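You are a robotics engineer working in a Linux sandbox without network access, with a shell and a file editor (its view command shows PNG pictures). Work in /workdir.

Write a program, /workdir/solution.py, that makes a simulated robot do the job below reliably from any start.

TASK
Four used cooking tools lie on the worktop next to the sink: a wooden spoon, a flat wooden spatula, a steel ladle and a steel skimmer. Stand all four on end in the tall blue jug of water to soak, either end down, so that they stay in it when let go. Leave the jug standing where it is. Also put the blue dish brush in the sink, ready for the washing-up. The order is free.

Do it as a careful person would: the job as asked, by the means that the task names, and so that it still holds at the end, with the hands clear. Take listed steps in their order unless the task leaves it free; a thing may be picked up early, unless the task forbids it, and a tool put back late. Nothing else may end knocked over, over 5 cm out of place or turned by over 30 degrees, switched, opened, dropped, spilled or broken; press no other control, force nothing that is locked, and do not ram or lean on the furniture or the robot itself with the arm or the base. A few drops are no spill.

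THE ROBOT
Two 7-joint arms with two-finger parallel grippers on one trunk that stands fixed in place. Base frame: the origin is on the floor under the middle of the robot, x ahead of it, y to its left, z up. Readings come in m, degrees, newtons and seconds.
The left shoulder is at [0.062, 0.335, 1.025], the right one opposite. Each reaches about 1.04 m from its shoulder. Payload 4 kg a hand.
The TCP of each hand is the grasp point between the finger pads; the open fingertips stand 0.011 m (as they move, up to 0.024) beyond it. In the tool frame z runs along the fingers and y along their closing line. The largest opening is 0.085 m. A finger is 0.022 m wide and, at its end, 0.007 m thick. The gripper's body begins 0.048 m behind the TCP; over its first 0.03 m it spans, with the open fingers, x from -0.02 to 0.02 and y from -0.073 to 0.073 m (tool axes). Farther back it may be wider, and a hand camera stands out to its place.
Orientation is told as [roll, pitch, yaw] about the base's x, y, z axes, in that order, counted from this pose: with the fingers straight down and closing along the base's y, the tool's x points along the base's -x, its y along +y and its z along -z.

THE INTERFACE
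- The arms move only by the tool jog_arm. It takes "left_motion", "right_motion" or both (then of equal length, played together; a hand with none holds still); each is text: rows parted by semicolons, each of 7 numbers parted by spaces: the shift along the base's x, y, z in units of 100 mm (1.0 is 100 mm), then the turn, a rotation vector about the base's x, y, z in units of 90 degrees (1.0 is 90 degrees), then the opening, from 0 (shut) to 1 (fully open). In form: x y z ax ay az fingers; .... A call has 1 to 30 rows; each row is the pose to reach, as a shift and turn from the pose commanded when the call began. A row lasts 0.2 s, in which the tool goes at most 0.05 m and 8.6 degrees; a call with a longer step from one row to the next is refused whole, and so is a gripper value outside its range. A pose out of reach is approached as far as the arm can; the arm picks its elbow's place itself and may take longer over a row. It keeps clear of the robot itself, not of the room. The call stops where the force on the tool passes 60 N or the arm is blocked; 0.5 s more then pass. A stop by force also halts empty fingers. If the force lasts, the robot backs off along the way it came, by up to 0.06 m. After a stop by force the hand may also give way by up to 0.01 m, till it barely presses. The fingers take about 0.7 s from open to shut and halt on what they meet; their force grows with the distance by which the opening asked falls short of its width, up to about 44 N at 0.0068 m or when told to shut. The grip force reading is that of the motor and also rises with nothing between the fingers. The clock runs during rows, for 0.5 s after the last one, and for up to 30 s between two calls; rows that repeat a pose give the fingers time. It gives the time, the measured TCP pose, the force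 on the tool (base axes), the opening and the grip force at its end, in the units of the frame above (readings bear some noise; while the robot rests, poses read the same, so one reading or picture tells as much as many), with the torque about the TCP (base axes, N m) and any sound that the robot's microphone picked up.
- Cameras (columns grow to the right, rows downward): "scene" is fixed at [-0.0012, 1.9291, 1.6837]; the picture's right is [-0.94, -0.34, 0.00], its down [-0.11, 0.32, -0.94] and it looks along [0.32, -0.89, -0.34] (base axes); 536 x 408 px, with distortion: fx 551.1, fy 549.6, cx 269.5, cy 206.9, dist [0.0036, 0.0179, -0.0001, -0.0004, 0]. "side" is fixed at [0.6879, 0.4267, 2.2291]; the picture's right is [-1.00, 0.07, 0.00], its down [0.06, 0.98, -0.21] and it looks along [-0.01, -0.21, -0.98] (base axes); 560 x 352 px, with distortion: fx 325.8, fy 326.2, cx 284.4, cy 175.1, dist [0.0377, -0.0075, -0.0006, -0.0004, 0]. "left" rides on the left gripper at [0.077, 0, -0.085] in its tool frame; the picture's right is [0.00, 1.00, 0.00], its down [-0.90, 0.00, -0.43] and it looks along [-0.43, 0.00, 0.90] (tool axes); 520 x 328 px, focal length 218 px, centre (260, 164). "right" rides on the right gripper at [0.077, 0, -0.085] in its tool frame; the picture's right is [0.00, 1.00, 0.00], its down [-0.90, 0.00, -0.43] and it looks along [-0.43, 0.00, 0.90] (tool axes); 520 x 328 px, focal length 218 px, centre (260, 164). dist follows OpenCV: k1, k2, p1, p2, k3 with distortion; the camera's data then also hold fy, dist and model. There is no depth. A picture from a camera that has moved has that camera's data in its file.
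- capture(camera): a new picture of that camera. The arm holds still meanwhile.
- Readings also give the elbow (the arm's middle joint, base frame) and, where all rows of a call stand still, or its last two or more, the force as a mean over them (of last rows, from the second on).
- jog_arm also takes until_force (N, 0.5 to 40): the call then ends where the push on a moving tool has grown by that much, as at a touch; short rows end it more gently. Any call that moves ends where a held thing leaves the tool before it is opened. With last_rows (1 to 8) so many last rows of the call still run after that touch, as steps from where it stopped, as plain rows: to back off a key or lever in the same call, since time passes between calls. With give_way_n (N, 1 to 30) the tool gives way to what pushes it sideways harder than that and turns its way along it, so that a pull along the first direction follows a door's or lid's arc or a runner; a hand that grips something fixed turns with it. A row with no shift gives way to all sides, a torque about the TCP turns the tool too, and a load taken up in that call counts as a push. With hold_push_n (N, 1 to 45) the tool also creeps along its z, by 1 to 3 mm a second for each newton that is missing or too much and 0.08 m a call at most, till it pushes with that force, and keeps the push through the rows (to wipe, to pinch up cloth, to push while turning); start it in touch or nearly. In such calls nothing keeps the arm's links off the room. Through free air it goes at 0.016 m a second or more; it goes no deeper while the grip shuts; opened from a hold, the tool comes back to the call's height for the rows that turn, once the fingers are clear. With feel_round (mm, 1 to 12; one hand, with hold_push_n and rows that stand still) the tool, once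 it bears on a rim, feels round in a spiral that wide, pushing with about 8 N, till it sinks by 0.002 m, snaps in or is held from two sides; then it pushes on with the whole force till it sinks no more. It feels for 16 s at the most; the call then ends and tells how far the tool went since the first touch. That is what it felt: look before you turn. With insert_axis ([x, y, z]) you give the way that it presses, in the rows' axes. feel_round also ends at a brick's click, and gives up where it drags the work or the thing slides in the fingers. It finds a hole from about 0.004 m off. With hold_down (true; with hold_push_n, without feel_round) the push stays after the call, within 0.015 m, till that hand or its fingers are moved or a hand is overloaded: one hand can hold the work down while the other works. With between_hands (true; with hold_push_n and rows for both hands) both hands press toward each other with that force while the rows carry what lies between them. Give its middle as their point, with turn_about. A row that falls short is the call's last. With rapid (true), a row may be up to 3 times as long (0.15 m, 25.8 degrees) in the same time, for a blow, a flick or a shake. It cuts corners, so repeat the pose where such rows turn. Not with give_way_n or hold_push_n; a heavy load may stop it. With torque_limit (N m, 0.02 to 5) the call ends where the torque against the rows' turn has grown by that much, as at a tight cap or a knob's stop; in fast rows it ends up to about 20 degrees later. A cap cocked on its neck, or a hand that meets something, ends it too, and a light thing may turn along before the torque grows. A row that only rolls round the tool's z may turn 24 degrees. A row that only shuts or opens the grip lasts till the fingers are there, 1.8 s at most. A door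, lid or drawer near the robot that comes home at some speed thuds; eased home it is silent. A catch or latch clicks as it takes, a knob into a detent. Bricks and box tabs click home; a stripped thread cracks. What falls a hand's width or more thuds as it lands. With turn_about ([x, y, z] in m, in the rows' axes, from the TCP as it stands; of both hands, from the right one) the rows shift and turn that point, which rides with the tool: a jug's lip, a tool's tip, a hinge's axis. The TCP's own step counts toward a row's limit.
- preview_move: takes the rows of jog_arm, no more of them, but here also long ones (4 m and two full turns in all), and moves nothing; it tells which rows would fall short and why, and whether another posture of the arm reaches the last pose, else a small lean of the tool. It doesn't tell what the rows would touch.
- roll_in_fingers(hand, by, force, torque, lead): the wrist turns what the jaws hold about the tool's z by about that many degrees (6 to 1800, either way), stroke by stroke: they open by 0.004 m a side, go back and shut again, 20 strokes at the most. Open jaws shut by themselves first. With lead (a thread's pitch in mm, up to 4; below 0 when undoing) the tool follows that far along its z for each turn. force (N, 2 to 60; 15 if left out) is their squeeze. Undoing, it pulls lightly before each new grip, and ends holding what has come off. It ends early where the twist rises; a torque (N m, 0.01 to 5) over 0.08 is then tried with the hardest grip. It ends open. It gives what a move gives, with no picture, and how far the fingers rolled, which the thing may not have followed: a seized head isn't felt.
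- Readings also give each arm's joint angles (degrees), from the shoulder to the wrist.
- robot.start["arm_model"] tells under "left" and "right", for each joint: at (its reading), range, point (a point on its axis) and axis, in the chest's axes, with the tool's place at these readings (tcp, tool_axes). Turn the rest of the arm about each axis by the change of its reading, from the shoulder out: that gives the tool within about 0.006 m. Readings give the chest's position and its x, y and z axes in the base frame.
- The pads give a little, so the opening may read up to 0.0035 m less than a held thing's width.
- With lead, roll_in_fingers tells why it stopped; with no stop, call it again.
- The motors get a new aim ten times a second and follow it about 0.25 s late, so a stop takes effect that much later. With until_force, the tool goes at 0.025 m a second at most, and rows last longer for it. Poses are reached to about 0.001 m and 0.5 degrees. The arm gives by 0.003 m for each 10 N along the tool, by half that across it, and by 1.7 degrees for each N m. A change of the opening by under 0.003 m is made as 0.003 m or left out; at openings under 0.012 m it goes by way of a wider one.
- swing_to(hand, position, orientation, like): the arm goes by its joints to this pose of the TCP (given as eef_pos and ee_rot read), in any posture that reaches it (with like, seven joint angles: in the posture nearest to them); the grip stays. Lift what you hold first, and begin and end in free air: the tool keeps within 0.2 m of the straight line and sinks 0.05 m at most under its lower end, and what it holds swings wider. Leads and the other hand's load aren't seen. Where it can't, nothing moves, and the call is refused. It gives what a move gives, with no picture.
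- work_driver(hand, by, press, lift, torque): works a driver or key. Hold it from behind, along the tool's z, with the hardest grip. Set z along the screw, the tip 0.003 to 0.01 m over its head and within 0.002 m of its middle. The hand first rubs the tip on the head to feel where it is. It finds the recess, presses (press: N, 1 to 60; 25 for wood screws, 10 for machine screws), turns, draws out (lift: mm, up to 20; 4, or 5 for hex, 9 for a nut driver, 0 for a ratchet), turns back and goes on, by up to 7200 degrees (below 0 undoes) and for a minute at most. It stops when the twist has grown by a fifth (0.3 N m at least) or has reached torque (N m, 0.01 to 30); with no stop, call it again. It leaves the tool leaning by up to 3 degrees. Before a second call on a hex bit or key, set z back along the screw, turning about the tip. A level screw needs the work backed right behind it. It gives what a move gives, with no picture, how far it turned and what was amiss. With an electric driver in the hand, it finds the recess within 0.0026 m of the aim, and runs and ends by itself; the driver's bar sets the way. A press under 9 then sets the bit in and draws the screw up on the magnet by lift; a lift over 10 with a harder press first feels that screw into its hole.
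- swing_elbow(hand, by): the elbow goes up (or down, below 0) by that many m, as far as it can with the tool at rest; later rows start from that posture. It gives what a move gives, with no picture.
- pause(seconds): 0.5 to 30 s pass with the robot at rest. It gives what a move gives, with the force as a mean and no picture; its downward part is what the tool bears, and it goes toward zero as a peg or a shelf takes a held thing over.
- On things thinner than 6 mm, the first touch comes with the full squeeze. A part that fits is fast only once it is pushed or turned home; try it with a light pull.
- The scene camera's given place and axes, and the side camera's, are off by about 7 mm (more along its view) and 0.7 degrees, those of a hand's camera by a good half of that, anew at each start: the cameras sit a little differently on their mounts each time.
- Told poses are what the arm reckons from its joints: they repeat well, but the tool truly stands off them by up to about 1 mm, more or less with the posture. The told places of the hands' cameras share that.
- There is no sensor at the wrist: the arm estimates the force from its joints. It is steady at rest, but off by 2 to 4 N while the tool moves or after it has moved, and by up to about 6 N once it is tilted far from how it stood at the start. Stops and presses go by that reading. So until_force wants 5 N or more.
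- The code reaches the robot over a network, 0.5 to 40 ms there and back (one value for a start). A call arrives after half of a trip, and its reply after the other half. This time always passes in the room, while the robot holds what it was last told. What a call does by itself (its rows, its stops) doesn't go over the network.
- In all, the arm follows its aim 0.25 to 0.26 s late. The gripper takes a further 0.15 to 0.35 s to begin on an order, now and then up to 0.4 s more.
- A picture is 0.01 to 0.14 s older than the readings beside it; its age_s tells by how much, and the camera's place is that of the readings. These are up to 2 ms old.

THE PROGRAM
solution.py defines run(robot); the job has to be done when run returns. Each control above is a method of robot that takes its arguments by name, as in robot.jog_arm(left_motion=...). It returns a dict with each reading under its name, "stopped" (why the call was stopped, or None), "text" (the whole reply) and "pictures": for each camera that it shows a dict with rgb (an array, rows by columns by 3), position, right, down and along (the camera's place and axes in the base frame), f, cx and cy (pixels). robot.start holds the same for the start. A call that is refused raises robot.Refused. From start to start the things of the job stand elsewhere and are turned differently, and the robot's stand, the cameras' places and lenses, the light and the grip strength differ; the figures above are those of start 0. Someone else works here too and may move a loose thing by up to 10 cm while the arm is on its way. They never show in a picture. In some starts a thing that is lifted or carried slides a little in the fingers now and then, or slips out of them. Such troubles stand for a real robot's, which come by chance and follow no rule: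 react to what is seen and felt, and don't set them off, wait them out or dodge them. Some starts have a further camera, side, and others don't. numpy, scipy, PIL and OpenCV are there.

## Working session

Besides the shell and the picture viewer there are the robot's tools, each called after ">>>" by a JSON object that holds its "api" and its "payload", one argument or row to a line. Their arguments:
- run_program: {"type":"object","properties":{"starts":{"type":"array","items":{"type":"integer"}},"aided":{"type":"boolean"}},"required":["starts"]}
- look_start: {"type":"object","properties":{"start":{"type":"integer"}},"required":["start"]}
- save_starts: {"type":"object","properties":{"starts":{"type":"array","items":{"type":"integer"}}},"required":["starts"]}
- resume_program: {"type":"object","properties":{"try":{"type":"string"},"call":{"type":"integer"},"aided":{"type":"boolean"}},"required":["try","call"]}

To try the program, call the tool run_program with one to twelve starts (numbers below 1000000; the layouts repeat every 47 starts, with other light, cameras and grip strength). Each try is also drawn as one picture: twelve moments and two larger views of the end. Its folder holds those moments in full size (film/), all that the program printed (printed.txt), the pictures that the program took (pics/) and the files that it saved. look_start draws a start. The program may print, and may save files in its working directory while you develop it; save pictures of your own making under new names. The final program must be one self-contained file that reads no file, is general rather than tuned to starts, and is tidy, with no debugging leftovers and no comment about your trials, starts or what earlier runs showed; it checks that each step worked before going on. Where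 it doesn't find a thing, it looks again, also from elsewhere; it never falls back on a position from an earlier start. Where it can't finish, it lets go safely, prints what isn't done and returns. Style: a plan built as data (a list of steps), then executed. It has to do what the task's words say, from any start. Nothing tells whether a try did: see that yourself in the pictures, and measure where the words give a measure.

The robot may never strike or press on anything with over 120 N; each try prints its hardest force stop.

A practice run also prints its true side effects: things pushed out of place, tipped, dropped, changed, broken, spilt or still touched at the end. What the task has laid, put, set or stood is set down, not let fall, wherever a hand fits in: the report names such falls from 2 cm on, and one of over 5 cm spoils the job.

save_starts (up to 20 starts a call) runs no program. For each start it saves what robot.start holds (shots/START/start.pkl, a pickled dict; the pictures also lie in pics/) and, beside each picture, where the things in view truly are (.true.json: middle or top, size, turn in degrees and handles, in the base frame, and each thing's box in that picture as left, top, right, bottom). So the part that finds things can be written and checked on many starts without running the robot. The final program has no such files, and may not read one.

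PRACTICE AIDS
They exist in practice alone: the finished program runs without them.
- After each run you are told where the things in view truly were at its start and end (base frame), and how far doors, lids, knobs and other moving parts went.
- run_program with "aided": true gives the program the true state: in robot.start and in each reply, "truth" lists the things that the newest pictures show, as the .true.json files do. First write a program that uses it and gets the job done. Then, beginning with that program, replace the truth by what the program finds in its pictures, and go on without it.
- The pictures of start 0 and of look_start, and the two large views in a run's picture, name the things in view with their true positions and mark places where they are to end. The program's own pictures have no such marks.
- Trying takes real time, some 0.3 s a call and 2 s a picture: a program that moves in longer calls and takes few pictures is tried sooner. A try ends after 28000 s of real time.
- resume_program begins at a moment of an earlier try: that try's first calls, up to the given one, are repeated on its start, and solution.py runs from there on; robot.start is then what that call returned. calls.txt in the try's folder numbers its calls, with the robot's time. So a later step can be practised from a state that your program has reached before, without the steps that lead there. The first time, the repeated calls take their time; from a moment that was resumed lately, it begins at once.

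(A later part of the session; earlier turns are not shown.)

```bash
cd /workdir; sed -n 8,125p runs/012_start0/log.txt | cut -c1-150 | grep -v "  move " | head -100; echo ------5; head -14 runs/012_start5/log.txt | cut -c1-150; echo -----9; grep -n -A14 "advance ladle" runs/012_start9/log.txt | cut -c1-150; grep -A8 "advance skimmer True" runs/012_start9/log.txt | cut -c1-150
```

```text
  18    38 p8     lying skimmer search [ 0. -4.  0.] yaw-0 tilt90 c0.41 2.7s
  22    61 p9     lying brush search [-0. -1.  0.] yaw-1 tilt0 c0.66 0.8s
  25    66 p10     (truth: dish brush [0.838, 0.209, 0.92] -> [0.756, 0.167, 0.92] -107.0 4 )
  25    66 p10    lying brush  None  0.0s
  25    66 p10  TROUBLE in advance the dish brush has been moved
  28    69 p11     (truth: dish brush [0.756, 0.167, 0.92] -> [0.752, 0.164, 0.92] -107.0 4 )
  28    69 p11    lying brush search [1. 0. 0.] yaw-1 tilt4 c0.56 0.7s
  32    82 p12    lying brush  None  0.0s
  32    82 p12  TROUBLE in advance the dish brush has been moved
  35    86 p13    lying brush search [ 0. -0.  0.] yaw-1 tilt4 c0.61 0.8s
  38    91 p14    lying brush  [ 3. -0.  0.] yaw-1 tilt4 c0.35 0.0s
  42    98 p14    taken w 0.0185 43.8
  46   114 p14    felt [ 1. -0. 20.] [1.7, -1.5, 1.6]
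  52   127 p15    in sink [ 1. -1. -0.] yaw-1 tilt4 c0.69
  52   127 p15  advance brush True
  52   127 p15  TROUBLE in advance there is no way to take the wooden spatula
  56   150 p16    lying ladle search [2. 1. 0.] yaw0 tilt90 c0.36 1.0s
  59   155 p17    lying ladle  [2. 2. 0.] yaw0 tilt90 c0.33 0.1s
  63   162 p17    taken w 0.0118 44.1
  66   168 p18    hold [ 0. -2.  2.] yaw-45 tilt178 -> [ 2. -2.  2.] yaw-45 tilt178
  66   168 p18    jug [ 0.5  0.5 -3. ] c0.66
  66   168 p18    insertion az74 lean17 risk0.0 0.2s
  70   172 p19    hold [ 2. -2.  2.] yaw-18 tilt176 -> [ 2. -2.  2.] yaw-18 tilt176
  77   196 p19    inserted True [  45.   53.   35.   69.  118.   21. -134.]
  81   205 p20     (truth: small copper pan [1.085, -0.08, 1.318] -> [1.092, -0.08, 1.318] -102.0 0 )
  81   205 p20    soaking ladle [1. 4. 8.] yaw-21 tilt157 az67
  81   205 p20  advance ladle True
  84   217 p21    lying spatula search [ 1. -1.  2.] yaw-0 tilt89 c0.67 1.0s
  87   227 p22    lying spatula  [ 2. -2.  2.] yaw-0 tilt89 c0.61 0.1s
  89   232 p22    felt [1. 0. 6.] [-0.5, 0.7, -0.2]
  91   236 p22    taken w 0.0118 44.0
  94   243 p22    felt [ 0.  1. 20.] [0.8, 0.8, -0.6]
  97   246 p22  advance spatula False
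 100   251 p23     (truth: wooden spatula [0.557, 0.173, 0.904] -> [0.668, -0.175, 0.902] -20.0 90 )
 100   251 p23    lying spatula search None  0.8s
 100   251 p23  advance spatula False
 100   251 p23  SEARCH spatula
 108   266 p27    jug [ 0.2  0.3 -3. ] c0.60
 108   266 p27    lying spatula search [-1. -2.  0.] yaw-0 tilt90 c0.63 1.8s
 111   276 p28    lying spatula search None  0.8s
 111   276 p28  advance spatula False
 111   276 p28  SEARCH spatula
 119   290 p32    jug [-0.1  0.3 -3. ] c0.61
 119   290 p32    lying spatula search [-1. -2.  0.] yaw-0 tilt90 c0.62 1.8s
 122   299 p33    lying spatula search None  0.8s
 122   299 p33  advance spatula False
 122   299 p33  SEARCH spatula
 130   313 p37    jug [-0.1  0.  -3. ] c0.61
 130   313 p37    lying spatula search [-0. -2.  0.] yaw-0 tilt90 c0.61 1.6s
 133   322 p38    lying spatula search None  0.6s
 133   322 p38  advance spatula False
 133   322 p38  SEARCH spatula
 141   335 p42    jug [-0.2 -0.1 -3. ] c0.61
 141   335 p42    lying spatula search [-1. -2.  0.] yaw-0 tilt90 c0.62 1.8s
 144   345 p43    lying spatula search None  0.8s
 144   345 p43  advance spatula False
 144   345 p43  SEARCH spatula
 152   358 p47    jug [-0.4 -0.1 -3. ] c0.62
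 152   358 p47    lying spatula search [-0. -2.  0.] yaw-0 tilt90 c0.62 1.7s
 155   368 p48    lying spatula search None  0.9s
 155   368 p48  advance spatula False
 155   368 p48  SEARCH spatula
 163   381 p52    jug [-0.4 -0.2 -3. ] c0.62
 163   381 p52    lying spatula search [-1. -2.  0.] yaw-0 tilt90 c0.63 2.0s
 166   391 p53    lying spatula search None  1.0s
 166   391 p53  advance spatula False
 166   391 p53  SEARCH spatula
 174   405 p57    jug [-0.4 -0.2 -3. ] c0.63
 174   405 p57    lying spatula search [-1. -2.  0.] yaw-0 tilt90 c0.63 2.1s
 177   415 p58    lying spatula search None  0.9s
 177   415 p58  advance spatula False
 177   415 p58  SEARCH spatula
 185   428 p62    jug [-0.5 -0.2 -3. ] c0.62
 185   428 p62    lying spatula search [-1. -2.  0.] yaw-0 tilt90 c0.62 2.2s
 188   439 p63    lying spatula search None  1.0s
 188   439 p63  advance spatula False
 188   439 p63  SEARCH spatula
 196   452 p67    jug [-0.5 -0.1 -3. ] c0.64
 196   452 p67    lying spatula search [-1. -2.  0.] yaw-0 tilt90 c0.65 2.3s
 199   463 p68    lying spatula search None  1.1s
 199   463 p68  advance spatula False
 199   463 p68  SEARCH spatula
 207   477 p72    jug [-0.5 -0.2 -3. ] c0.62
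 207   477 p72    lying spatula search [-1. -2.  0.] yaw-0 tilt90 c0.64 2.4s
 210   488 p73    lying spatula search None  1.1s
 210   488 p73  advance spatula False
 212   492 p74    lying skimmer search [-0. -3.  0.] yaw0 tilt90 c0.45 1.5s
 215   497 p75    lying skimmer  [ 1. -3.  0.] yaw0 tilt90 c0.46 0.1s
 217   503 p75    felt [ 0. -0.  6.] [1.0, 0.9, 1.4]
 219   506 p75    taken w 0.0118 43.6
 222   512 p76    hold [-0.  0.  0.] yaw-89 tilt180 -> [1. 0. 0.] yaw-89 tilt180
 222   512 p76    jug [-0.2 -0.5 -3. ] c0.63
 222   512 p76    insertion az-66 lean17 risk0.5 0.4s
 226   516 p77    hold [ 1. -0. -0.] yaw-15 tilt173 -> [ 1. -0. -0.] yaw-15 tilt173
 230   533 p77    felt [ 0. -1.  6.] [-0.8, 1.5, -1.6]
------5
  10    21 p4     kitchen None 2.2s
  18    35 p8     kitchen [4.7 3.7 0. ] 3.9s
  18    35 p8     jug [ 0.  -5.4  4. ] c0.75
  26    57 p12    jug [ 1.5 11.2 -4. ] c0.75
  26    57 p12    lying brush search None  1.6s
  26    57 p12    lying spatula search None  1.9s
  26    57 p12    lying spoon search None  1.9s
  26    57 p12    lying ladle search None  2.5s
  26    57 p12    lying skimmer search None  2.6s
  26    57 p12  SEARCH brush
  34    85 p16    jug None 
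  34    85 p16    lying brush search None  1.5s
  36    91 p17    in sink None 
  44   106 p21    jug None 
-----9
44:  93   226 p21  advance ladle True
45-  93   226 p21    move skimmer right [0.22 1.   0.   0.   0.  ]  0.2s
46-  96   234 p22    lying skimmer search [ 0. -1.  0.] yaw0 tilt90 c0.38 1.0s
47-  96   234 p22    move skimmer right [0.22 1.   0.   0.   0.  ]  0.2s
48-  99   239 p23    lying skimmer  [ 1. -1.  0.] yaw0 tilt90 c0.40 0.1s
49- 101   244 p23    felt [ 0. -0.  6.] [-0.8, 0.5, 3.4]
50- 103   248 p23    taken w 0.012 52.4
51- 105   249 p23     stop jog_arm stopped in row 6 (right hand): the held thing left the tool; the commanded pose is now the
52- 105   249 p23  TROUBLE in advance the skimmer slipped out of the fingers
53- 106   251 p23  SEARCH skimmer
54- 115   266 p27    jug [-1.8  1.8  1. ] c0.52
55- 115   266 p27    lying skimmer search [ 1. -3.  0.] yaw0 tilt90 c0.26 2.1s
56- 115   266 p27    move skimmer right [0.22 1.   0.   0.   0.  ]  0.2s
57- 118   276 p28    lying skimmer search [ 1. -2.  0.] yaw0 tilt90 c0.38 1.1s
58- 118   276 p28    move skimmer right [0.22 1.   0.   0.   0.  ]  0.2s
 149   348 p34  advance skimmer True
 149   348 p34    move spoon right [0.21 1.   0.   0.   0.  ]  0.3s
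 152   359 p35    lying spoon search [ 1. -1. -1.] yaw0 tilt91 c0.40 0.9s
 152   359 p35    move spoon right [0.21 1.   0.   0.   0.  ]  0.2s
 155   364 p36    lying spoon  None  0.1s
 155   364 p36  TROUBLE in advance the wooden spoon has been moved
 155   364 p36    move spoon right [0.21 1.   0.   0.   0.  ]  0.3s
 158   367 p37    lying spoon search [ 1. -1. -1.] yaw0 tilt91 c0.41 0.9s
 158   367 p37    move spoon right [0.21 1.   0.   0.   0.  ]  0.2s
```

```bash
cd /workdir && ls && wc -l src/*.py && cat dev/build.sh && cat src/h_job.py
```

```text
dev
pics
runs
shots
solution.py
src
start0
summ.py
summ2.py
  111 src/a_head.py
  148 src/b_shapes.py
  130 src/c_arm.py
  116 src/d_world.py
  388 src/e_plan.py
  128 src/f_view.py
  210 src/g_fit.py
  441 src/h_job.py
 1672 total
#!/bin/bash
cd /workdir; cat src/[a-h]_*.py > /tmp/final.py
if [ "$1" = final ]; then cp /tmp/final.py solution.py; else cat /tmp/final.py dev/wrap.py > solution.py; fi
python3 -c "import ast;ast.parse(open('/workdir/solution.py').read())"; wc -l solution.py

# ---------------------------------------------------------------- doing the job

THINGS = (BRUSH, SPATULA, SPOON, LADLE, SKIMMER)
ATTEMPTS = 12
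TOUCH = 6.0     # newtons


class Eyes:
    """Takes pictures with the hands' cameras and keeps the world up to date with them."""

    def __init__(self, robot, world, arms):
        self.robot, self.world = robot, world
        self.album = {arm: [] for arm in arms}
        self.matches = {arm: [] for arm in arms}

    def picture(self, arm):
        return View(self.robot.capture(camera=arm.side)["pictures"][arm.side], arm)

    def learn(self, view):
        """Use the first views of the worktop to calibrate their camera."""
        album, matches = self.album[view.arm], self.matches[view.arm]
        if len(album) < 9:
            spots = carry(self.world.kitchen, level_grid((11, 13), 0.05).reshape(-1, 3) + [0, -0.65, WORKTOP])
            matches += [(earlier, view, speck_pairs(earlier, view, spots)) for earlier in album]
            album.append(view)
            calibrate(view.arm, matches)

    def update_jug(self, views):
        pose = find_jug(views, self.world)
        if pose is not None:
            shift = 0 if self.world.jug is None else (pose - self.world.jug)[:3, 3]
            self.world.soaking = {tool: shifted(place, shift) for tool, place in self.world.soaking.items()}
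            self.world.jug = pose
        return pose is not None

    def update_lying(self, views, thing, **options):
        pose = find_lying(views, thing, self.world, **options)
        if pose is not None:
            self.world.lying[thing] = pose
        return pose is not None

    def update_neighbours(self, views, but):
        """Follow the other things that lie in full view."""
        for thing, pose in list(self.world.lying.items()):
            if thing != but and clearness(views, thing, pose, 0.8) > 0:
                self.update_lying(views, thing, search=False) or self.update_lying(views, thing)

    def update_soaking(self, views, tool):
        """Tells whether this tool shows in the jug, and follows the others there."""
        world = self.world
        alike = [other for other in world.soaking if other.material == tool.material]
        guesses = [world.soaking[tool]] if tool in world.soaking else leaning(world.jug, np.outer(range(0, 360, 90), [1, 0, 1]))
        poses = [pose for guess in guesses if (pose := find_soaking(views, tool, world, guess, alike)) is not None]
        if poses:
            world.soaking[tool] = poses[0]
        for other, guess in world.soaking.items():
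            pose = None if other is tool else find_soaking(views, other, world, guess, world.soaking)
            world.soaking[other] = guess if pose is None else pose
        return bool(poses)

    def update_hold(self, view, grasp):
        hold = find_hold(view, grasp)
        if hold is not None:
            grasp.hold = hold


class Job:
    """The steps of the plan. Each raises Trouble where it cannot show that it has worked."""

    def __init__(self, robot):
        self.robot = robot
        self.arms = [Arm(robot, side) for side in ("left", "right")]
        self.world = World()
        self.planner = Planner(self.world, self.arms)
        self.eyes = Eyes(robot, self.world, self.arms)
        self.busy = None      # the arm that is out over the worktop
        self.grasp = None     # what it holds
        self.trail = []       # the poses by which it has carried that
        self.handled = set()

    # -- moving

    def load(self, arm):
        holds = self.grasp is not None and self.grasp.arm is arm
        return carry_balls(self.grasp.hold, self.grasp.thing.balls) if holds else NO_LOAD

    def check(self, arm, stopped=None):
        if len(self.load(arm)) and arm.width < 0.004:
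            raise Trouble("the %s slipped out of the fingers" % self.grasp.thing.name)
        if stopped:
            raise Trouble("the %s arm was stopped" % arm.side)

    def glide(self, arm, poses, **options):
        stopped = arm.glide(poses, **options)
        self.check(arm, stopped or np.linalg.norm((arm.pose - poses[-1])[:3, 3]) > 0.01)

    def feel(self, arm, poses, step):
        """Go through the poses until the hand meets something; tells whether it did."""
        stopped = arm.glide(poses, step=step, until_force=TOUCH)
        self.check(arm)
        return stopped is not None

    def follow(self, arm, route, goal):
        """Swing along a route to the goal pose; False if the arm has taken another posture on the way."""
        stops = [stop for a, b in zip([arm.joints, *route], route) for stop in arm.stages(a, b)]
        for joints, pose in zip(stops, [*arm.forward(np.array(stops))[1][:-1], goal]):
            try:
                stopped = arm.swing(pose, joints)
            except self.robot.Refused:
                stopped = arm.glide([*arm.forward(np.linspace(arm.joints, joints, 6)[1:-1])[1], pose], step=0.02, step_degrees=4.0)
            self.check(arm, stopped)
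            if np.abs(arm.joints - joints).max() > 25 and pose is not goal:
                return False
        return np.linalg.norm((arm.pose - goal)[:3, 3]) < 0.01

    def travel(self, arm, poses):
        """Go to the first of the poses, in a posture that suits the others."""
        for _ in range(4):
            postures = self.planner.postures(arm, poses)
            route = None if postures is None else self.planner.route(arm, postures[0], self.load(arm))
            if route is None:
                break
            if self.follow(arm, route, poses[0]):
                return
        raise Trouble("the %s arm finds no clear way" % arm.side)

    def convey(self, arm, poses):
        """Carry through the poses in one gentle move, or else by swings from one to the next."""
        if arm.can_glide(poses):
            self.check(arm, arm.glide(poses, step=0.02, step_degrees=5.0))
        else:
            for k in range(len(poses) - 1):
                self.travel(arm, poses[k:])
        if np.linalg.norm((arm.pose - poses[-1])[:3]) > 0.05:
            self.travel(arm, poses[-1:])

    def outlook(self, arm, outward):
        """A pose high in front of the shoulder, turned outward by so many degrees, that overlooks the room."""
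        yaw = outward * np.sign(arm.shoulder[1])
        return frame(arm.shoulder * [1, 1, 0] + 0.38 * heading(yaw) + 1.33 * UP, facing(yaw, 62))

    def engage(self, arm):
        """Let one arm work, or none, with the other out of its way."""
        if self.busy not in (None, arm):
            self.travel(self.busy, [self.outlook(self.busy, 30)])
        self.busy = arm

    def withdraw(self, arm):
        """Draw the empty hand out into free air."""
        poses = [lifted(arm, arm.pose, 0.06), back_off(arm.pose, 0.06), back_off(arm.pose, 0.1)]
        if self.planner.hand_gap([arm.pose], arm.width) < 0.03:
            arm.glide([max(poses, key=lambda pose: self.planner.hand_gap(between(arm.pose, pose, 0.03, 90), arm.width))], step=0.012)

    # -- looking

    def look_at(self, arm, target, distance, axes):
        """A list with one view of the target; empty where the arm cannot get one."""
        self.engage(arm)
        if arm.opening < 0.085:
            self.withdraw(arm)
            arm.set_fingers(0.085)
        pose = self.planner.vantage(arm, target, distance, axes)
        try:
            if pose is None:
                return []
            self.travel(arm, [pose])
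        except Trouble:
            return []
        return [self.eyes.picture(arm)]

    def scan(self, twist=0):
        """Views that cover the worktop."""
        arm = self.planner.nearest_arm(self.world.spot(0.1, -0.68) if self.world.jug is None else self.world.jug[:3, 3])
        ahead = bearing(self.world.kitchen[:3, 0]) + twist
        views = [view for x, y, yaw, tilt, distance in ((-0.1, -0.42, 60, 15, 0.32), (0, -0.6, 0, 15, 0.38), (-0.12, -0.8, -60, 15, 0.32), (0.14, -0.66, 0, 45, 0.42))
                 for view in self.look_at(arm, self.world.spot(x, y), distance, facing(ahead + yaw, tilt))]
        if not views:
            raise Trouble("the worktop cannot be looked over")
        for view in views:
            self.eyes.learn(view)
        return views

    def look_into_jug(self, aside):
        jug = self.world.jug[:3, 3]
        arm = self.planner.nearest_arm(jug)
        return self.look_at(arm, jug + 0.21 * UP, 0.3, facing(bearing(jug - arm.shoulder) + aside, 78))

    def look_into_sink(self, aside):
        sink = self.world.spot(-0.02, 0, SINK_FLOOR)
        arm = self.planner.nearest_arm(sink)
        return self.look_at(arm, sink, 0.42, facing(bearing(sink - arm.shoulder) + aside, 40))

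    def survey(self):
        """Find the sink, the worktop, the jug and all that lies about."""
        world, views = self.world, []
        for turns in ((-5, 30), (-35, 60)):
            for arm, outward in itertools.product(self.arms, turns):
                self.travel(arm, [self.outlook(arm, outward)])
                views.append(self.eyes.picture(arm))
            world.kitchen = find_kitchen(views)
            if world.kitchen is not None and self.eyes.update_jug(views):
                break
        if world.kitchen is None:
            raise Trouble("the sink is not to be seen")
        for view in views:
            self.eyes.learn(view)
        views += self.scan()
        world.kitchen = fit_level(views, KITCHEN, world.kitchen, (0.006, 0.006), 0.5)[0]
        world.jug = None
        if not self.eyes.update_jug(views):
            raise Trouble("the jug is not to be seen")
        world.clutter = find_sponge(views, world)
        for thing in THINGS:
            self.eyes.update_lying(views[-4:], thing)

    def search(self, thing):
        """Look everywhere for a thing that is not where it was expected; tells whether it is at its goal."""
        world = self.world
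        world.lying.pop(thing, None)
        for twist in (0, 35, -35):
            views = self.scan(twist)
            self.eyes.update_jug(views)
            self.eyes.update_neighbours(views, thing)
            if self.eyes.update_lying(views, thing):
                world.soaking.pop(thing, None)
                return False
            if thing in world.soaking or self.shows_at_goal(thing, twist):
                return True
        raise NoWay("the %s is not to be seen" % thing.name)

    def shows_at_goal(self, thing, aside):
        """Look whether the brush lies in the sink, or a tool stands in the jug."""
        if thing is BRUSH:
            views = self.look_into_sink(aside)
            return bool(views) and find_in_sink(views, thing, self.world) is not None
        views = self.look_into_jug(aside)
        return bool(views) and self.eyes.update_soaking(views, thing)

    def look_closely(self, grasp):
        """Tells whether the thing lies in plain view at or near the place of the grasp."""
        thing = grasp.thing
        middle = carry(self.world.lying[thing], thing.spine(0.58 * thing.length))
        views = self.look_at(grasp.arm, middle, 0.25, grasp.pose[:3, :3])
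        if not views:
            return True
        self.eyes.learn(views[0])
        found = self.eyes.update_lying(views, thing)
        self.eyes.update_neighbours(views, thing)
        return found

    # -- picking up and putting down

    def take(self, grasp):
        arm, thing, world = grasp.arm, grasp.thing, self.world
        approach = [lifted(arm, grasp.pose, LIFT + 0.005), lifted(arm, grasp.pose, 0.025), shifted(grasp.pose, 0.004 * UP)]
        arm.set_fingers(grasp.opening)
        self.travel(arm, [*approach, *grasp.onward])
        expected = world.lying[thing]
        pose = find_lying([self.eyes.picture(arm)], thing, world, search=False, share=0.15)
        if pose is None or np.linalg.norm(carry(pose - expected, thing.spine(grasp.way[0]))) > 0.008:
            raise Trouble("the %s has been moved" % thing.name)
        if self.feel(arm, approach[1:], 0.005) and arm.pose[2, 3] > grasp.pose[2, 3] + 0.01:
            raise Trouble("something is in the way of the fingers")
        if grasp.floor_gap < 0.003:
            self.feel(arm, [shifted(grasp.pose, -0.008 * UP)], 0.0012)
        else:
            self.feel(arm, [grasp.pose], 0.002)
        arm.set_fingers(0.0)
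        if not 0.65 < arm.width / thing.handle_width < 1.3:
            arm.set_fingers(grasp.opening)
            raise Trouble("the fingers missed the %s" % thing.name)
        grasp.hold = np.linalg.inv(arm.pose) @ grasp.pose @ grasp.hold
        grasp.hold[1, 3] -= carry(grasp.hold, thing.spine(grasp.way[0]))[1]
        grasp.pose = arm.pose
        self.grasp, self.trail = grasp, []
        self.handled.add(thing)
        del world.lying[thing]
        self.glide(arm, [lifted(arm, arm.pose, 0.025), lifted(arm, arm.pose, LIFT)], step=0.01)

    def let_go(self, opening):
        arm, self.grasp = self.grasp.arm, None
        arm.set_fingers(opening)

    def set_down(self, poses):
        """Lower what is held through the poses until it rests, let go and go back up."""
        grasp, arm = self.grasp, self.grasp.arm
        self.travel(arm, poses)
        touched = self.feel(arm, [*poses[1:-1], shifted(poses[-1], 0.012 * UP)], 0.005) or self.feel(arm, [shifted(poses[-1], -0.02 * UP)], 0.0015)
        if not touched or arm.pose[2, 3] > poses[-1][2, 3] + 0.03:
            self.glide(arm, [poses[0]], step=0.012)
            raise Trouble("the %s finds no rest" % grasp.thing.name)
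        self.glide(arm, [shifted(arm.pose, 0.0015 * UP)])
        place = arm.pose @ grasp.hold
        self.let_go(min(grasp.opening, 0.05))
        self.glide(arm, poses[-2::-1], step=0.012)
        return place

    def lay(self, pose):
        """Lay what is held on the worktop, at this TCP pose."""
        thing, arm = self.grasp.thing, self.grasp.arm
        place = self.set_down([lifted(arm, pose, LIFT), lifted(arm, pose, 0.025), pose])
        self.world.lying[thing] = frame([*place[:2, 3], WORKTOP + thing.rest], turn(UP, bearing(place[:3, 0])))

    def put_in_sink(self):
        poses = self.planner.sink_placement(self.grasp.arm, self.grasp.hold)
        if poses is None:
            raise Trouble("there is no room in the sink")
        self.set_down(poses)

    def stand_in_jug(self):
        grasp, arm, tool = self.grasp, self.grasp.arm, self.grasp.thing
        self.trail = [arm.pose, *grasp.onward]
        self.convey(arm, grasp.onward)
        view = self.eyes.picture(arm)
        self.eyes.update_hold(view, grasp)
        self.eyes.update_jug([view.without(carry_balls(arm.pose, self.load(arm)))])
        blocked = []
        for _ in range(4):
            poses = self.planner.insertion(arm, tool, grasp.hold, blocked)
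            if poses is None:
                break
            places = poses @ grasp.hold
            if self.insert(places):
                return
            blocked.append(bearing(places[-1, :3, 0]))
        raise Trouble("the %s does not go into the jug" % tool.name)

    def insert(self, places):
        """Take the held tool through these places into the jug and let go; False if it is back out for lack of room."""
        grasp, arm = self.grasp, self.grasp.arm
        poses = places @ np.linalg.inv(grasp.hold)
        way = self.planner.way_up(arm, poses[0], self.load(arm))
        if way is not None:
            self.convey(arm, way)
        if way is None or not arm.can_glide(poses):
            self.travel(arm, poses)
        self.eyes.update_hold(self.eyes.picture(arm), grasp)
        near, entry, inside, bottom, leant = places @ np.linalg.inv(grasp.hold)
        self.glide(arm, [near, entry], step=0.012)
        if not self.feel(arm, [inside, shifted(bottom, 0.012 * UP)], 0.005):
            self.feel(arm, [shifted(bottom, -0.012 * UP)], 0.0012)
        height = arm.pose[2, 3] - bottom[2, 3]
        if height > 0.025:
            self.glide(arm, [inside, entry, near] if arm.pose[2, 3] < inside[2, 3] else [entry, near], step=0.008)
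            return False
        self.world.soaking[grasp.thing] = places[-1]
        arm.glide([shifted(pose, (height + 0.002) * UP) for pose in (bottom, leant)], step=0.006, step_degrees=2.0)
        self.let_go(0.032)
        self.glide(arm, [back_off(arm.pose, 0.05), back_off(arm.pose, 0.11)], step=0.01)
        return True

    def recover(self):
        """After trouble: lay down what is still held, and get the hand clear."""
        if self.grasp is not None and self.grasp.arm.width > 0.004:
            try:
                if self.trail and self.grasp.arm.pose[2, 0] > 0.5:
                    self.travel(self.grasp.arm, self.trail[::-1])
                    self.convey(self.grasp.arm, self.trail[-2::-1])
                self.lay(self.grasp.pose)
            except (Trouble, self.robot.Refused):
                if self.grasp is not None and self.grasp.arm.width > 0.004:
                    self.feel(self.grasp.arm, [shifted(self.grasp.arm.pose, -0.4 * UP)], 0.005)
        if self.grasp is not None:
            self.let_go(0.04)
        if self.busy is not None:
            self.withdraw(self.busy)

    # -- the steps

    def advance(self, thing):
        """One move that takes a thing to its goal or to a handier place; tells whether it is seen at its goal."""
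        if thing not in self.world.lying and self.search(thing):
            return True
        if thing not in self.handled and self.world.is_pinned(thing):
            raise NoWay("another tool lies on the %s" % thing.name)
        grasp, _ = self.planner.next_move(thing)
        if not self.look_closely(grasp):
            del self.world.lying[thing]
            return False
        grasp, spot = self.planner.next_move(thing)
        self.engage(grasp.arm)
        self.take(grasp)
        if spot is not None:
            self.lay(spot @ np.linalg.inv(grasp.hold))
            return False
        if thing is BRUSH:
            self.put_in_sink()
        else:
            self.stand_in_jug()
        return any(self.shows_at_goal(thing, aside) for aside in (0, 30, -30))

    def bring(self, thing):
        """Take a thing to its goal, trying anew after a miss or a slip."""
        if self.world.jug is None:
            raise Trouble("the worktop has not been made out")
        last = Trouble("the %s is not seen at its goal" % thing.name)
        for _ in range(ATTEMPTS):
            try:
                if self.advance(thing):
                    return
            except NoWay:
                raise
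            except (Trouble, self.robot.Refused) as trouble:
                last = trouble
                self.recover()
        raise Trouble(str(last))

    def rest(self):
        self.recover()
        self.engage(None)


PLAN = [
    ("look over the worktop", Job.survey, ()),
    ("put the dish brush in the sink", Job.bring, (BRUSH,)),
    ("stand the wooden spatula in the jug", Job.bring, (SPATULA,)),
    ("stand the ladle in the jug", Job.bring, (LADLE,)),
    ("stand the skimmer in the jug", Job.bring, (SKIMMER,)),
    ("stand the wooden spoon in the jug", Job.bring, (SPOON,)),
    ("take the hands clear", Job.rest, ()),
]


def run(robot):
    """Work through the plan. A step for which there is no way yet waits until a later one has made room."""
    job, waiting, undone = Job(robot), list(PLAN), {}
    while PLAN[-1] in waiting:
        for step in waiting:
            words, action, arguments = step
            try:
                action(job, *arguments)
                undone.pop(words, None)
            except (Trouble, robot.Refused) as trouble:
                undone[words] = trouble
                if isinstance(trouble, NoWay):
                    continue
            waiting.remove(step)
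            break
    for words, trouble in undone.items():
        print("Not done: %s (%s)." % (words, trouble))
```

```bash
cd /workdir && cat src/g_fit.py src/f_view.py
```

```text
# ---------------------------------------------------------------- fitting outlines to pictures

CHANCE = 0.2    # the edge strength that bare worktop shows


def edge_strength(inner, outer):
    """From 0 to 1: how much the mean layers inside and outside of a piece of outline look like a thing's edge."""
    step = np.hypot(inner[..., 0] - outer[..., 0], 0.6 * (inner[..., 1] - outer[..., 1]))
    return inner[..., 2] * step / (step + 0.1)


def edges(view, thing, poses, blur):
    """The edge strength of each piece of a thing's outline, for a stack of its poses; nan where it is out of sight."""
    outline = thing.outline(carry(np.linalg.inv(poses[0]), view.pose[:3, 3]))
    pixels = view.pixels(carry(poses, outline.reshape(-1, 3))).reshape(len(poses), *outline.shape[:2], 2)
    along = pixels[:, :, -1:] - pixels[:, :, :1]
    outward = along[..., ::-1] * [-blur, blur] / (np.linalg.norm(along, axis=-1, keepdims=True) + 1e-6)
    layers = view.layers(thing.material, blur)
    return edge_strength(*(look_up(layers, pixels + side * outward).mean(2) for side in (-1, 1)))


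def support(views, thing, poses, blur=1):
    """How well the views bear out each of the poses: 0 by chance, up to about 0.6."""
    return sum(np.nan_to_num(edges(view, thing, poses, blur) - CHANCE).mean(1) for view in views) / len(views)


def nudges(pose, pivot, steps):
    """The pose, shifted along and turned about its own axes through a pivot; one for each row of steps."""
    moves = np.tile(np.eye(4), (len(steps), 1, 1))
    moves[:, :3, :3] = Rotation.from_rotvec(steps[:, 3:], degrees=True).as_matrix()
    moves[:, :3, 3] = steps[:, :3] + pivot - moves[:, :3, :3] @ pivot
    return pose @ moves


def fit(views, thing, poses_at, spread, blurs=(2, 2, 1, 1, 1, 1), count=400):
    """The best supported pose among poses_at(rows of numbers), searched in ever smaller spreads, and its support."""
    random = np.random.default_rng(0)
    best = np.zeros((1, len(spread)))
    for k, blur in enumerate(blurs):
        trials = np.vstack([best, best[random.integers(len(best), size=count)] + random.normal(size=(count, len(spread))) * spread / 2 ** k])
        values = support(views, thing, poses_at(trials), blur)
        best = trials[np.argsort(-values)[:10]]
    return poses_at(best[:1])[0], values.max()


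def fit_level(views, thing, pose, shift, degrees, **options):
    """Fit a thing that may shift and turn on the level."""
    pivot = thing.outline(UP).mean((0, 1))
    return fit(views, thing, lambda steps: nudges(pose, pivot, steps), np.array([*shift, 0, 0, 0, degrees]), **options)


def sweep(views, thing, area, shape, cell, yaws, blur=1, free=None):
    """Likely poses of a level thing anywhere on a grid round the frame area, the best first."""
    outline = thing.outline(UP)
    middles, runs = outline.mean(1), outline[:, -1] - outline[:, 0]
    grid = carry(area, level_grid(shape, cell) + middles[:, 2].mean() * UP)
    flats = [view.sample(grid, thing.material, blur) for view in views]
    margin = int(np.linalg.norm(middles, axis=1).max() / cell) + 2
    maps = []
    for direction in np.arange(0.0, 360.0, 15.0):
        kernels = np.zeros((2, 11, 11), np.float32)
        for kernel, side in zip(kernels, (90, -90)):
            for x, y, _ in np.linspace(-4, 4, 17)[:, None] * heading(direction) + heading(direction + side):
                kernel += np.outer(*(np.maximum(0, 1 - np.abs(np.arange(-5, 6) - v)) for v in (x, y))) / 17
        strength = sum(np.nan_to_num(edge_strength(*(cv2.filter2D(flat, -1, kernel) for kernel in kernels)) - CHANCE) for flat in flats)
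        maps.append(np.pad(strength if free is None else strength * free(grid), margin))
    found = []
    for yaw in yaws:
        offsets = np.rint(middles @ turn(UP, yaw).T / cell).astype(int) + margin
        kinds = np.rint((bearing(runs.T) + yaw) / 15).astype(int) % 24
        total = sum(maps[k][i:i + shape[0], j:j + shape[1]] for k, (i, j, _) in zip(kinds, offsets))
        place = level_grid(shape, cell)[np.unravel_index(total.argmax(), shape)]
        found.append((total.max(), area @ frame(place, turn(UP, yaw))))
    poses = []
    for _, pose in sorted(found, key=lambda item: -item[0]):
        if all(np.abs(carry(pose, middles) - carry(other, middles)).max() > 15 * cell for other in poses):
            poses.append(pose)
    return poses


# ---------------------------------------------------------------- finding the things

PLAIN = {"wood": 0.33, "blue": 0.33, "grey": 0.24}    # the clearness from which a thing counts as seen


def clearness(views, thing, pose, share=0.5, part=0.5, blur=1):
    """The edge strength of the weaker part of an outline, in the best of the views that take in this share of it."""
    strengths = [edges(view, thing, pose[None], blur)[0] for view in views]
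    seen = [np.sort(s[np.isfinite(s)]) for s in strengths if np.isfinite(s).mean() >= share]
    return max([s[:int(np.ceil(part * len(s)))].mean() for s in seen], default=0.0)


def best_fit(views, thing, guesses, shift, degrees, **options):
    return max((fit_level(views, thing, guess, shift, degrees, **options) for guess in guesses), key=lambda result: result[1])[0]


def find_kitchen(views):
    """The frame of the sink and its worktop, or None."""
    guesses = sweep(views, KITCHEN, frame([0.7, 0, 0]), (250, 360), 0.008, np.arange(-75, 76, 1.5), blur=3)
    top = level_grid((8, 9), 0.07).reshape(-1, 3) + [0.02, -0.63, WORKTOP]
    guesses = [guess for guess in guesses if np.linalg.inv(guess)[0, 3] < FRONT_EDGE - 0.2
               and likeness_at(views, "grey", carry(guess, top)[None])[0] > 0.25 / len(views)]
    if not guesses:
        return None
    pose = best_fit(views, KITCHEN, guesses[:4], (0.015, 0.015), 1.5, blurs=(4, 3, 2, 2, 1, 1))
    strengths = np.nan_to_num([edges(view, KITCHEN, pose[None], 2)[0] for view in views]).max(0)
    return pose if (strengths > 0.35).mean() > 0.6 else None


def find_lying(views, thing, world, search=True, share=0.5):
    """The pose of a thing near where it last lay or, with a search, anywhere on the worktop; or None."""
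    views = [view.without(world.cover(thing)) for view in views]
    guesses = [world.lying[thing]] if thing in world.lying else []
    if search:
        area = world.kitchen @ frame([0, -0.63, WORKTOP + thing.rest])
        margin = 0.008 if thing.material == "grey" else -0.06
        guesses += sweep(views, thing, area, (380, 440), 0.002, np.arange(0, 360, 3), free=lambda grid: world.over_worktop(grid, margin))[:5]
    pose = best_fit(views, thing, guesses, (0.012, 0.004), 1.5)
    return pose if clearness(views, thing, pose, share) > PLAIN[thing.material] else None


def find_in_sink(views, thing, world):
    """The pose of a thing on the floor of the sink, or None."""
    area = world.kitchen @ frame([0, 0, SINK_FLOOR + thing.rest])
    pose = best_fit(views, thing, sweep(views, thing, area, (180, 230), 0.002, np.arange(0, 360, 3))[:5], (0.012, 0.004), 1.5)
    return pose if clearness(views, thing, pose, 0.4, 0.75) > PLAIN[thing.material] else None


def likeness_at(views, material, points):
    """The mean likeness to a material of each row of points, less one half; what is out of sight counts as 0."""
    return sum(np.nan_to_num(view.sample(points, material)[..., 2] - 0.5).mean(-1) for view in views) / len(views)


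def find_jug(views, world):
    """The jug's frame, or None. If it has hardly moved, the views only refine what is known."""
    spots = carry(world.kitchen, level_grid((66, 76), 0.01).reshape(-1, 3) + [0.02, -0.63, WORKTOP])
    body = np.vstack([arc(z * UP, 0.035, 0.035, 0, 351)[::5] for z in (0.02, 0.07, 0.12, 0.18)])
    guesses = [frame(spots[likeness_at(views, "blue", spots[:, None] + body).argmax()])] + ([] if world.jug is None else [world.jug])
    pose = best_fit(views, JUG, guesses, (0.015, 0.015), 0, blurs=(5, 4, 3, 2, 2, 1, 1))
    if clearness(views, JUG, pose, 0.6, 1.0, 2) < 0.38:
        return None
    if world.jug is not None and np.linalg.norm((pose - world.jug)[:3, 3]) < 0.02:
        return shifted(world.jug, 0.3 * (pose - world.jug)[:3, 3])
    turned = nudges(pose, 0 * UP, np.outer(np.arange(0, 360, 4), np.eye(6)[5]))
    handles = carry(turned, pieces(JUG.HANDLE, 0.03).reshape(-1, 3))
    votes = np.zeros(len(turned))
    for view in views:
        sight = unit((handles - view.pose[:3, 3])[..., :2])
        offset = (pose[:3, 3] - view.pose[:3, 3])[:2]
        beside = np.abs(sight @ [-offset[1], offset[0]]) > JUG_OUTER + 0.008
        votes += (np.nan_to_num(view.sample(handles, "blue", 3)[..., 2] - 0.25) * beside).sum(1)
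    return turned[votes.argmax()]


def find_sponge(views, world):
    """Balls that fill the sponge, which has a green top."""
    spots = carry(world.kitchen, level_grid((44, 50), 0.015).reshape(-1, 3) + [0.02, -0.63, WORKTOP + 0.032])
    green = spots[likeness_at(views, "green", spots[:, None]) > 0.2 / len(views)]
    return np.c_[green - 0.012 * UP, np.full(len(green), 0.02)]


@dataclass(frozen=True)
class Head:
    """The part of a tool that shows above the fingers, or above the jug."""
    tool: Utensil

    @property
    def material(self):
        return self.tool.material

    def outline(self, eye):
        outline = self.tool.outline(eye)
        return outline[outline[:, 0, 0] > 0.2]


def find_hold(view, grasp):
    """The held tool in the hand's frame, after any sliding or turning between the fingers; None if it is unclear."""
    tool, grip, held = grasp.thing, grasp.thing.spine(grasp.way[0]), grasp.arm.pose @ grasp.hold
    pose, _ = fit([view], Head(tool), lambda steps: nudges(held, grip, steps), np.array([0.01, 0.001, 0, 0, 3.0, 0]),
                  blurs=(6, 5, 4, 3, 2, 2), count=900)
    if clearness([view], Head(tool), pose, 0.3, 1.0, 2) < 0.35:
        return None
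    change = np.linalg.inv(held) @ pose
    pitch, doubt = -np.degrees(np.arcsin(change[2, 0])), min(3 + 600 * tool.rest, 9)
    step = [(carry(change, grip) - grip)[0], 0, 0, 0, pitch - np.clip(pitch, -doubt, doubt), 0]
    return nudges(grasp.hold, grip, np.array([step]))[0]


def leaning(jug, angles):
    """Poses of a tool that stands in the jug, for rows of: where it rests on the rim, how far askew its foot is, its twist."""
    toward, askew, twist = np.transpose(angles)
    feet = jug[:3, 3] + JUG_FLOOR * UP - (JUG_INNER - 0.007) * heading(toward + askew)
    x = unit(jug[:3, 3] + JUG_RIM * UP + (JUG_INNER - 0.004) * heading(toward) - feet)
    y = unit(np.cross(heading(twist), x))
    poses = np.tile(np.eye(4), (len(x), 1, 1))
    poses[:, :3] = np.stack([x, y, np.cross(x, y), feet], -1)
    return poses


def find_soaking(views, tool, world, pose, hiding):
    """The pose of a tool that stands in the jug near this pose, leaving out what the hiding tools cover; or None."""
    heads = world.balls_of({other: world.soaking[other] for other in hiding}, tool)
    views = [view.without(heads[heads[:, 2] > WORKTOP + JUG_RIM]) for view in views]
    angles = np.array([bearing(pose[:3, 0]), 0, bearing(pose[:3, 2])])
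    pose, _ = fit(views, Head(tool), lambda steps: nudges(leaning(world.jug, angles + steps[:, :3]), tool.neck * EX, steps[:, 3:]),
                  np.array([35, 30, 35, 0.005, 0.003, 0.003, 0, 0, 0]), blurs=(4, 3, 2, 2, 1, 1), count=1500)
    return pose if clearness(views, Head(tool), pose, 0.35, 0.75, 2) > PLAIN[tool.material] + 0.1 else None



# ---------------------------------------------------------------- pictures

def ramp(values, low, high):
    return np.clip((values - low) / (high - low), 0, 1)


class View:
    """One picture. Its layers are brightness and warmth (both logarithmic) and the likeness to a material."""

    def __init__(self, picture, arm=None):
        self.arm = arm
        axes = np.transpose([picture["right"], picture["down"], picture["along"]])
        self.told = frame(picture["position"], Rotation.from_matrix(axes).as_matrix())
        self.focus = np.array([picture["f"], picture.get("fy", picture["f"])])
        self.centre = np.array([picture["cx"], picture["cy"]]) - 0.5
        self.distortion = picture.get("dist", (0.0, 0.0))[:2]
        rgb = picture["rgb"].astype(np.float32)
        self.light = np.log(rgb.mean(-1) + 10)
        red, green, blue = np.moveaxis(np.log(rgb + 10), -1, 0)
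        self.hidden = np.zeros(red.shape, bool) if arm is None else self.finger_shadow(arm.width)
        plain = ~self.hidden & (np.abs(red - green - 0.05) < 0.2) & (np.abs(red - blue - 0.1) < 0.4) & (self.light > 4.2)
        self.warmth, self.redness = (tint - (np.median(tint[plain]) if plain.any() else 0) for tint in (red - blue, red - green))
        self.cache = {}

    @property
    def pose(self):
        return self.told if self.arm is None else self.told @ self.arm.mount

    def finger_shadow(self, width):
        """The pixels that the hand's own fingers cover."""
        mask = np.zeros(self.light.shape, np.uint8)
        tip, half = fingertip_reach(width), width / 2
        sections = [(0.012, half - 0.002, half + 0.010, tip + 0.003), (0.013, half - 0.002, half + 0.015, tip - 0.036),
                    (0.019, half - 0.008, half + 0.025, tip - 0.048), (0.02, half / 2, 0.05 + half / 2, -0.058),
                    (0.02, half / 2, 0.05 + half / 2, -0.066), (0.042, -0.01, 0.06, -0.07)]
        for side, pair in itertools.product((1, -1), zip(sections, sections[1:])):
            corners = np.array([[x, side * y, z] for depth, *ys, z in pair for x in (depth, -depth) for y in ys])
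            local = (corners - CAMERA_PLACE) @ CAMERA_AXES
            pixels = local[:, :2] / local[:, 2:] * self.focus + self.centre
            cv2.fillConvexPoly(mask, cv2.convexHull(pixels.astype(np.int32)), 1)
        return mask > 0

    def without(self, balls):
        """The view less the pixels that these balls cover."""
        mask = self.hidden.astype(np.uint8)
        for ball, pixel in zip(balls, self.pixels(balls[:, :3])):
            cv2.circle(mask, tuple(np.rint(pixel).astype(int).tolist()), round((ball[3] + 0.002) / self.pixel_size(ball[:3])) + 1, 1, -1)
        rest = copy.copy(self)
        rest.hidden, rest.cache = mask > 0, {}
        return rest

    def likeness(self, material):
        warmth, redness = (cv2.GaussianBlur(tint, (0, 0), 0.6) for tint in (self.warmth, self.redness))
        if material == "wood":
            return ramp(warmth, 0.1, 0.3) * ramp(redness - 0.5 * warmth, 0.12, 0.04)
        if material == "blue":
            return ramp(-warmth, 0.15, 0.4)
        if material == "green":
            return ramp(-redness, 0.1, 0.25) * ramp(warmth - redness, 0.0, 0.1)
        return ramp(np.abs(warmth), 0.4, 0.2)

    def layers(self, material, blur):
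        if (material, blur) not in self.cache:
            stack = cv2.GaussianBlur(np.dstack([self.light, self.warmth, self.likeness(material)]), (0, 0), 0.5 * blur)
            stack[self.hidden] = np.nan
            self.cache[material, blur] = stack
        return self.cache[material, blur]

    def pixels(self, points):
        local = (points - self.pose[:3, 3]) @ self.pose[:3, :3]
        slopes = local[..., :2] / np.maximum(local[..., 2:], 1e-3)
        if any(self.distortion):
            square = np.minimum((slopes ** 2).sum(-1, keepdims=True), 1.5)
            slopes = slopes * (1 + self.distortion[0] * square + self.distortion[1] * square ** 2)
        return np.clip(slopes * self.focus + self.centre, -99, 9999)

    def rays(self, pixels):
        return np.c_[(pixels - self.centre) / self.focus, np.ones(len(pixels))] @ self.pose[:3, :3].T

    def on_level(self, pixels, height):
        rays = self.rays(pixels)
        return self.pose[:3, 3] + rays * (height - self.pose[2, 3]) / np.minimum(rays[:, 2:], -1e-3)

    def pixel_size(self, point):
        return max((point - self.pose[:3, 3]) @ self.pose[:3, 2], 0.05) / self.focus[0]

    def sample(self, points, material, blur=1):
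        return look_up(self.layers(material, blur), self.pixels(points))


def look_up(layers, pixels):
    """The layers at these pixels; nan outside the picture."""
    places = pixels.astype(np.float32).reshape(len(pixels), -1, 2)
    return cv2.remap(layers, places, None, cv2.INTER_LINEAR, borderValue=(np.nan,) * 3).reshape(*pixels.shape[:-1], 3)


def level_grid(shape, cell):
    """Points of a level grid round the origin; its rows run along x."""
    x, y = np.meshgrid(*((np.arange(n) - (n - 1) / 2) * cell for n in shape), indexing="ij")
    return np.stack([x, y, 0 * x], -1)


def speck_pairs(a, b, spots):
    """Pixels of two views that show the same specks of the worktop, near these spots."""
    cell, reach, pairs = 0.0012, 16, []
    for spot in spots:
        small, large = (view.sample(spot + level_grid((n, n), cell), "grey") for view, n in ((a, 40), (b, 40 + 2 * reach)))
        if np.isnan(small).any() or np.isnan(large).any() or small[..., 2].min() < 0.5:
            continue
        small, large = (np.clip(p[..., 0] - cv2.GaussianBlur(p[..., 0], (0, 0), 4), -0.06, 0.06) for p in (small, large))
        fit = cv2.matchTemplate(large, small, cv2.TM_CCOEFF_NORMED)
        i, j = np.unravel_index(fit.argmax(), fit.shape)
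        if fit[i, j] > 0.4 and 0 < i < 2 * reach and 0 < j < 2 * reach:
            peaks = [k + (p[2] - p[0]) / (4 * p[1] - 2 * p[0] - 2 * p[2]) for k, p in ((i, fit[i - 1:i + 2, j]), (j, fit[i, j - 1:j + 2]))]
            pairs.append([a.pixels(spot), b.pixels(spot + np.append(np.subtract(peaks, reach) * cell, 0))])
    return np.reshape(pairs, (-1, 2, 2))


def calibrate(arm, matches):
    """Find how the hand's camera sits on its mount, so that its views agree about the worktop."""
    def misfit(error):
        arm.mount = frame(error[:3] * 0.004, Rotation.from_rotvec(error[3:] * 0.007).as_matrix())
        gaps = [(a.on_level(pairs[:, 0], WORKTOP) - b.on_level(pairs[:, 1], WORKTOP)).ravel() / 0.0005 for a, b, pairs in matches]
        return np.concatenate([error, *gaps])

    misfit(optimize.least_squares(misfit, np.zeros(6), loss="cauchy").x)
```

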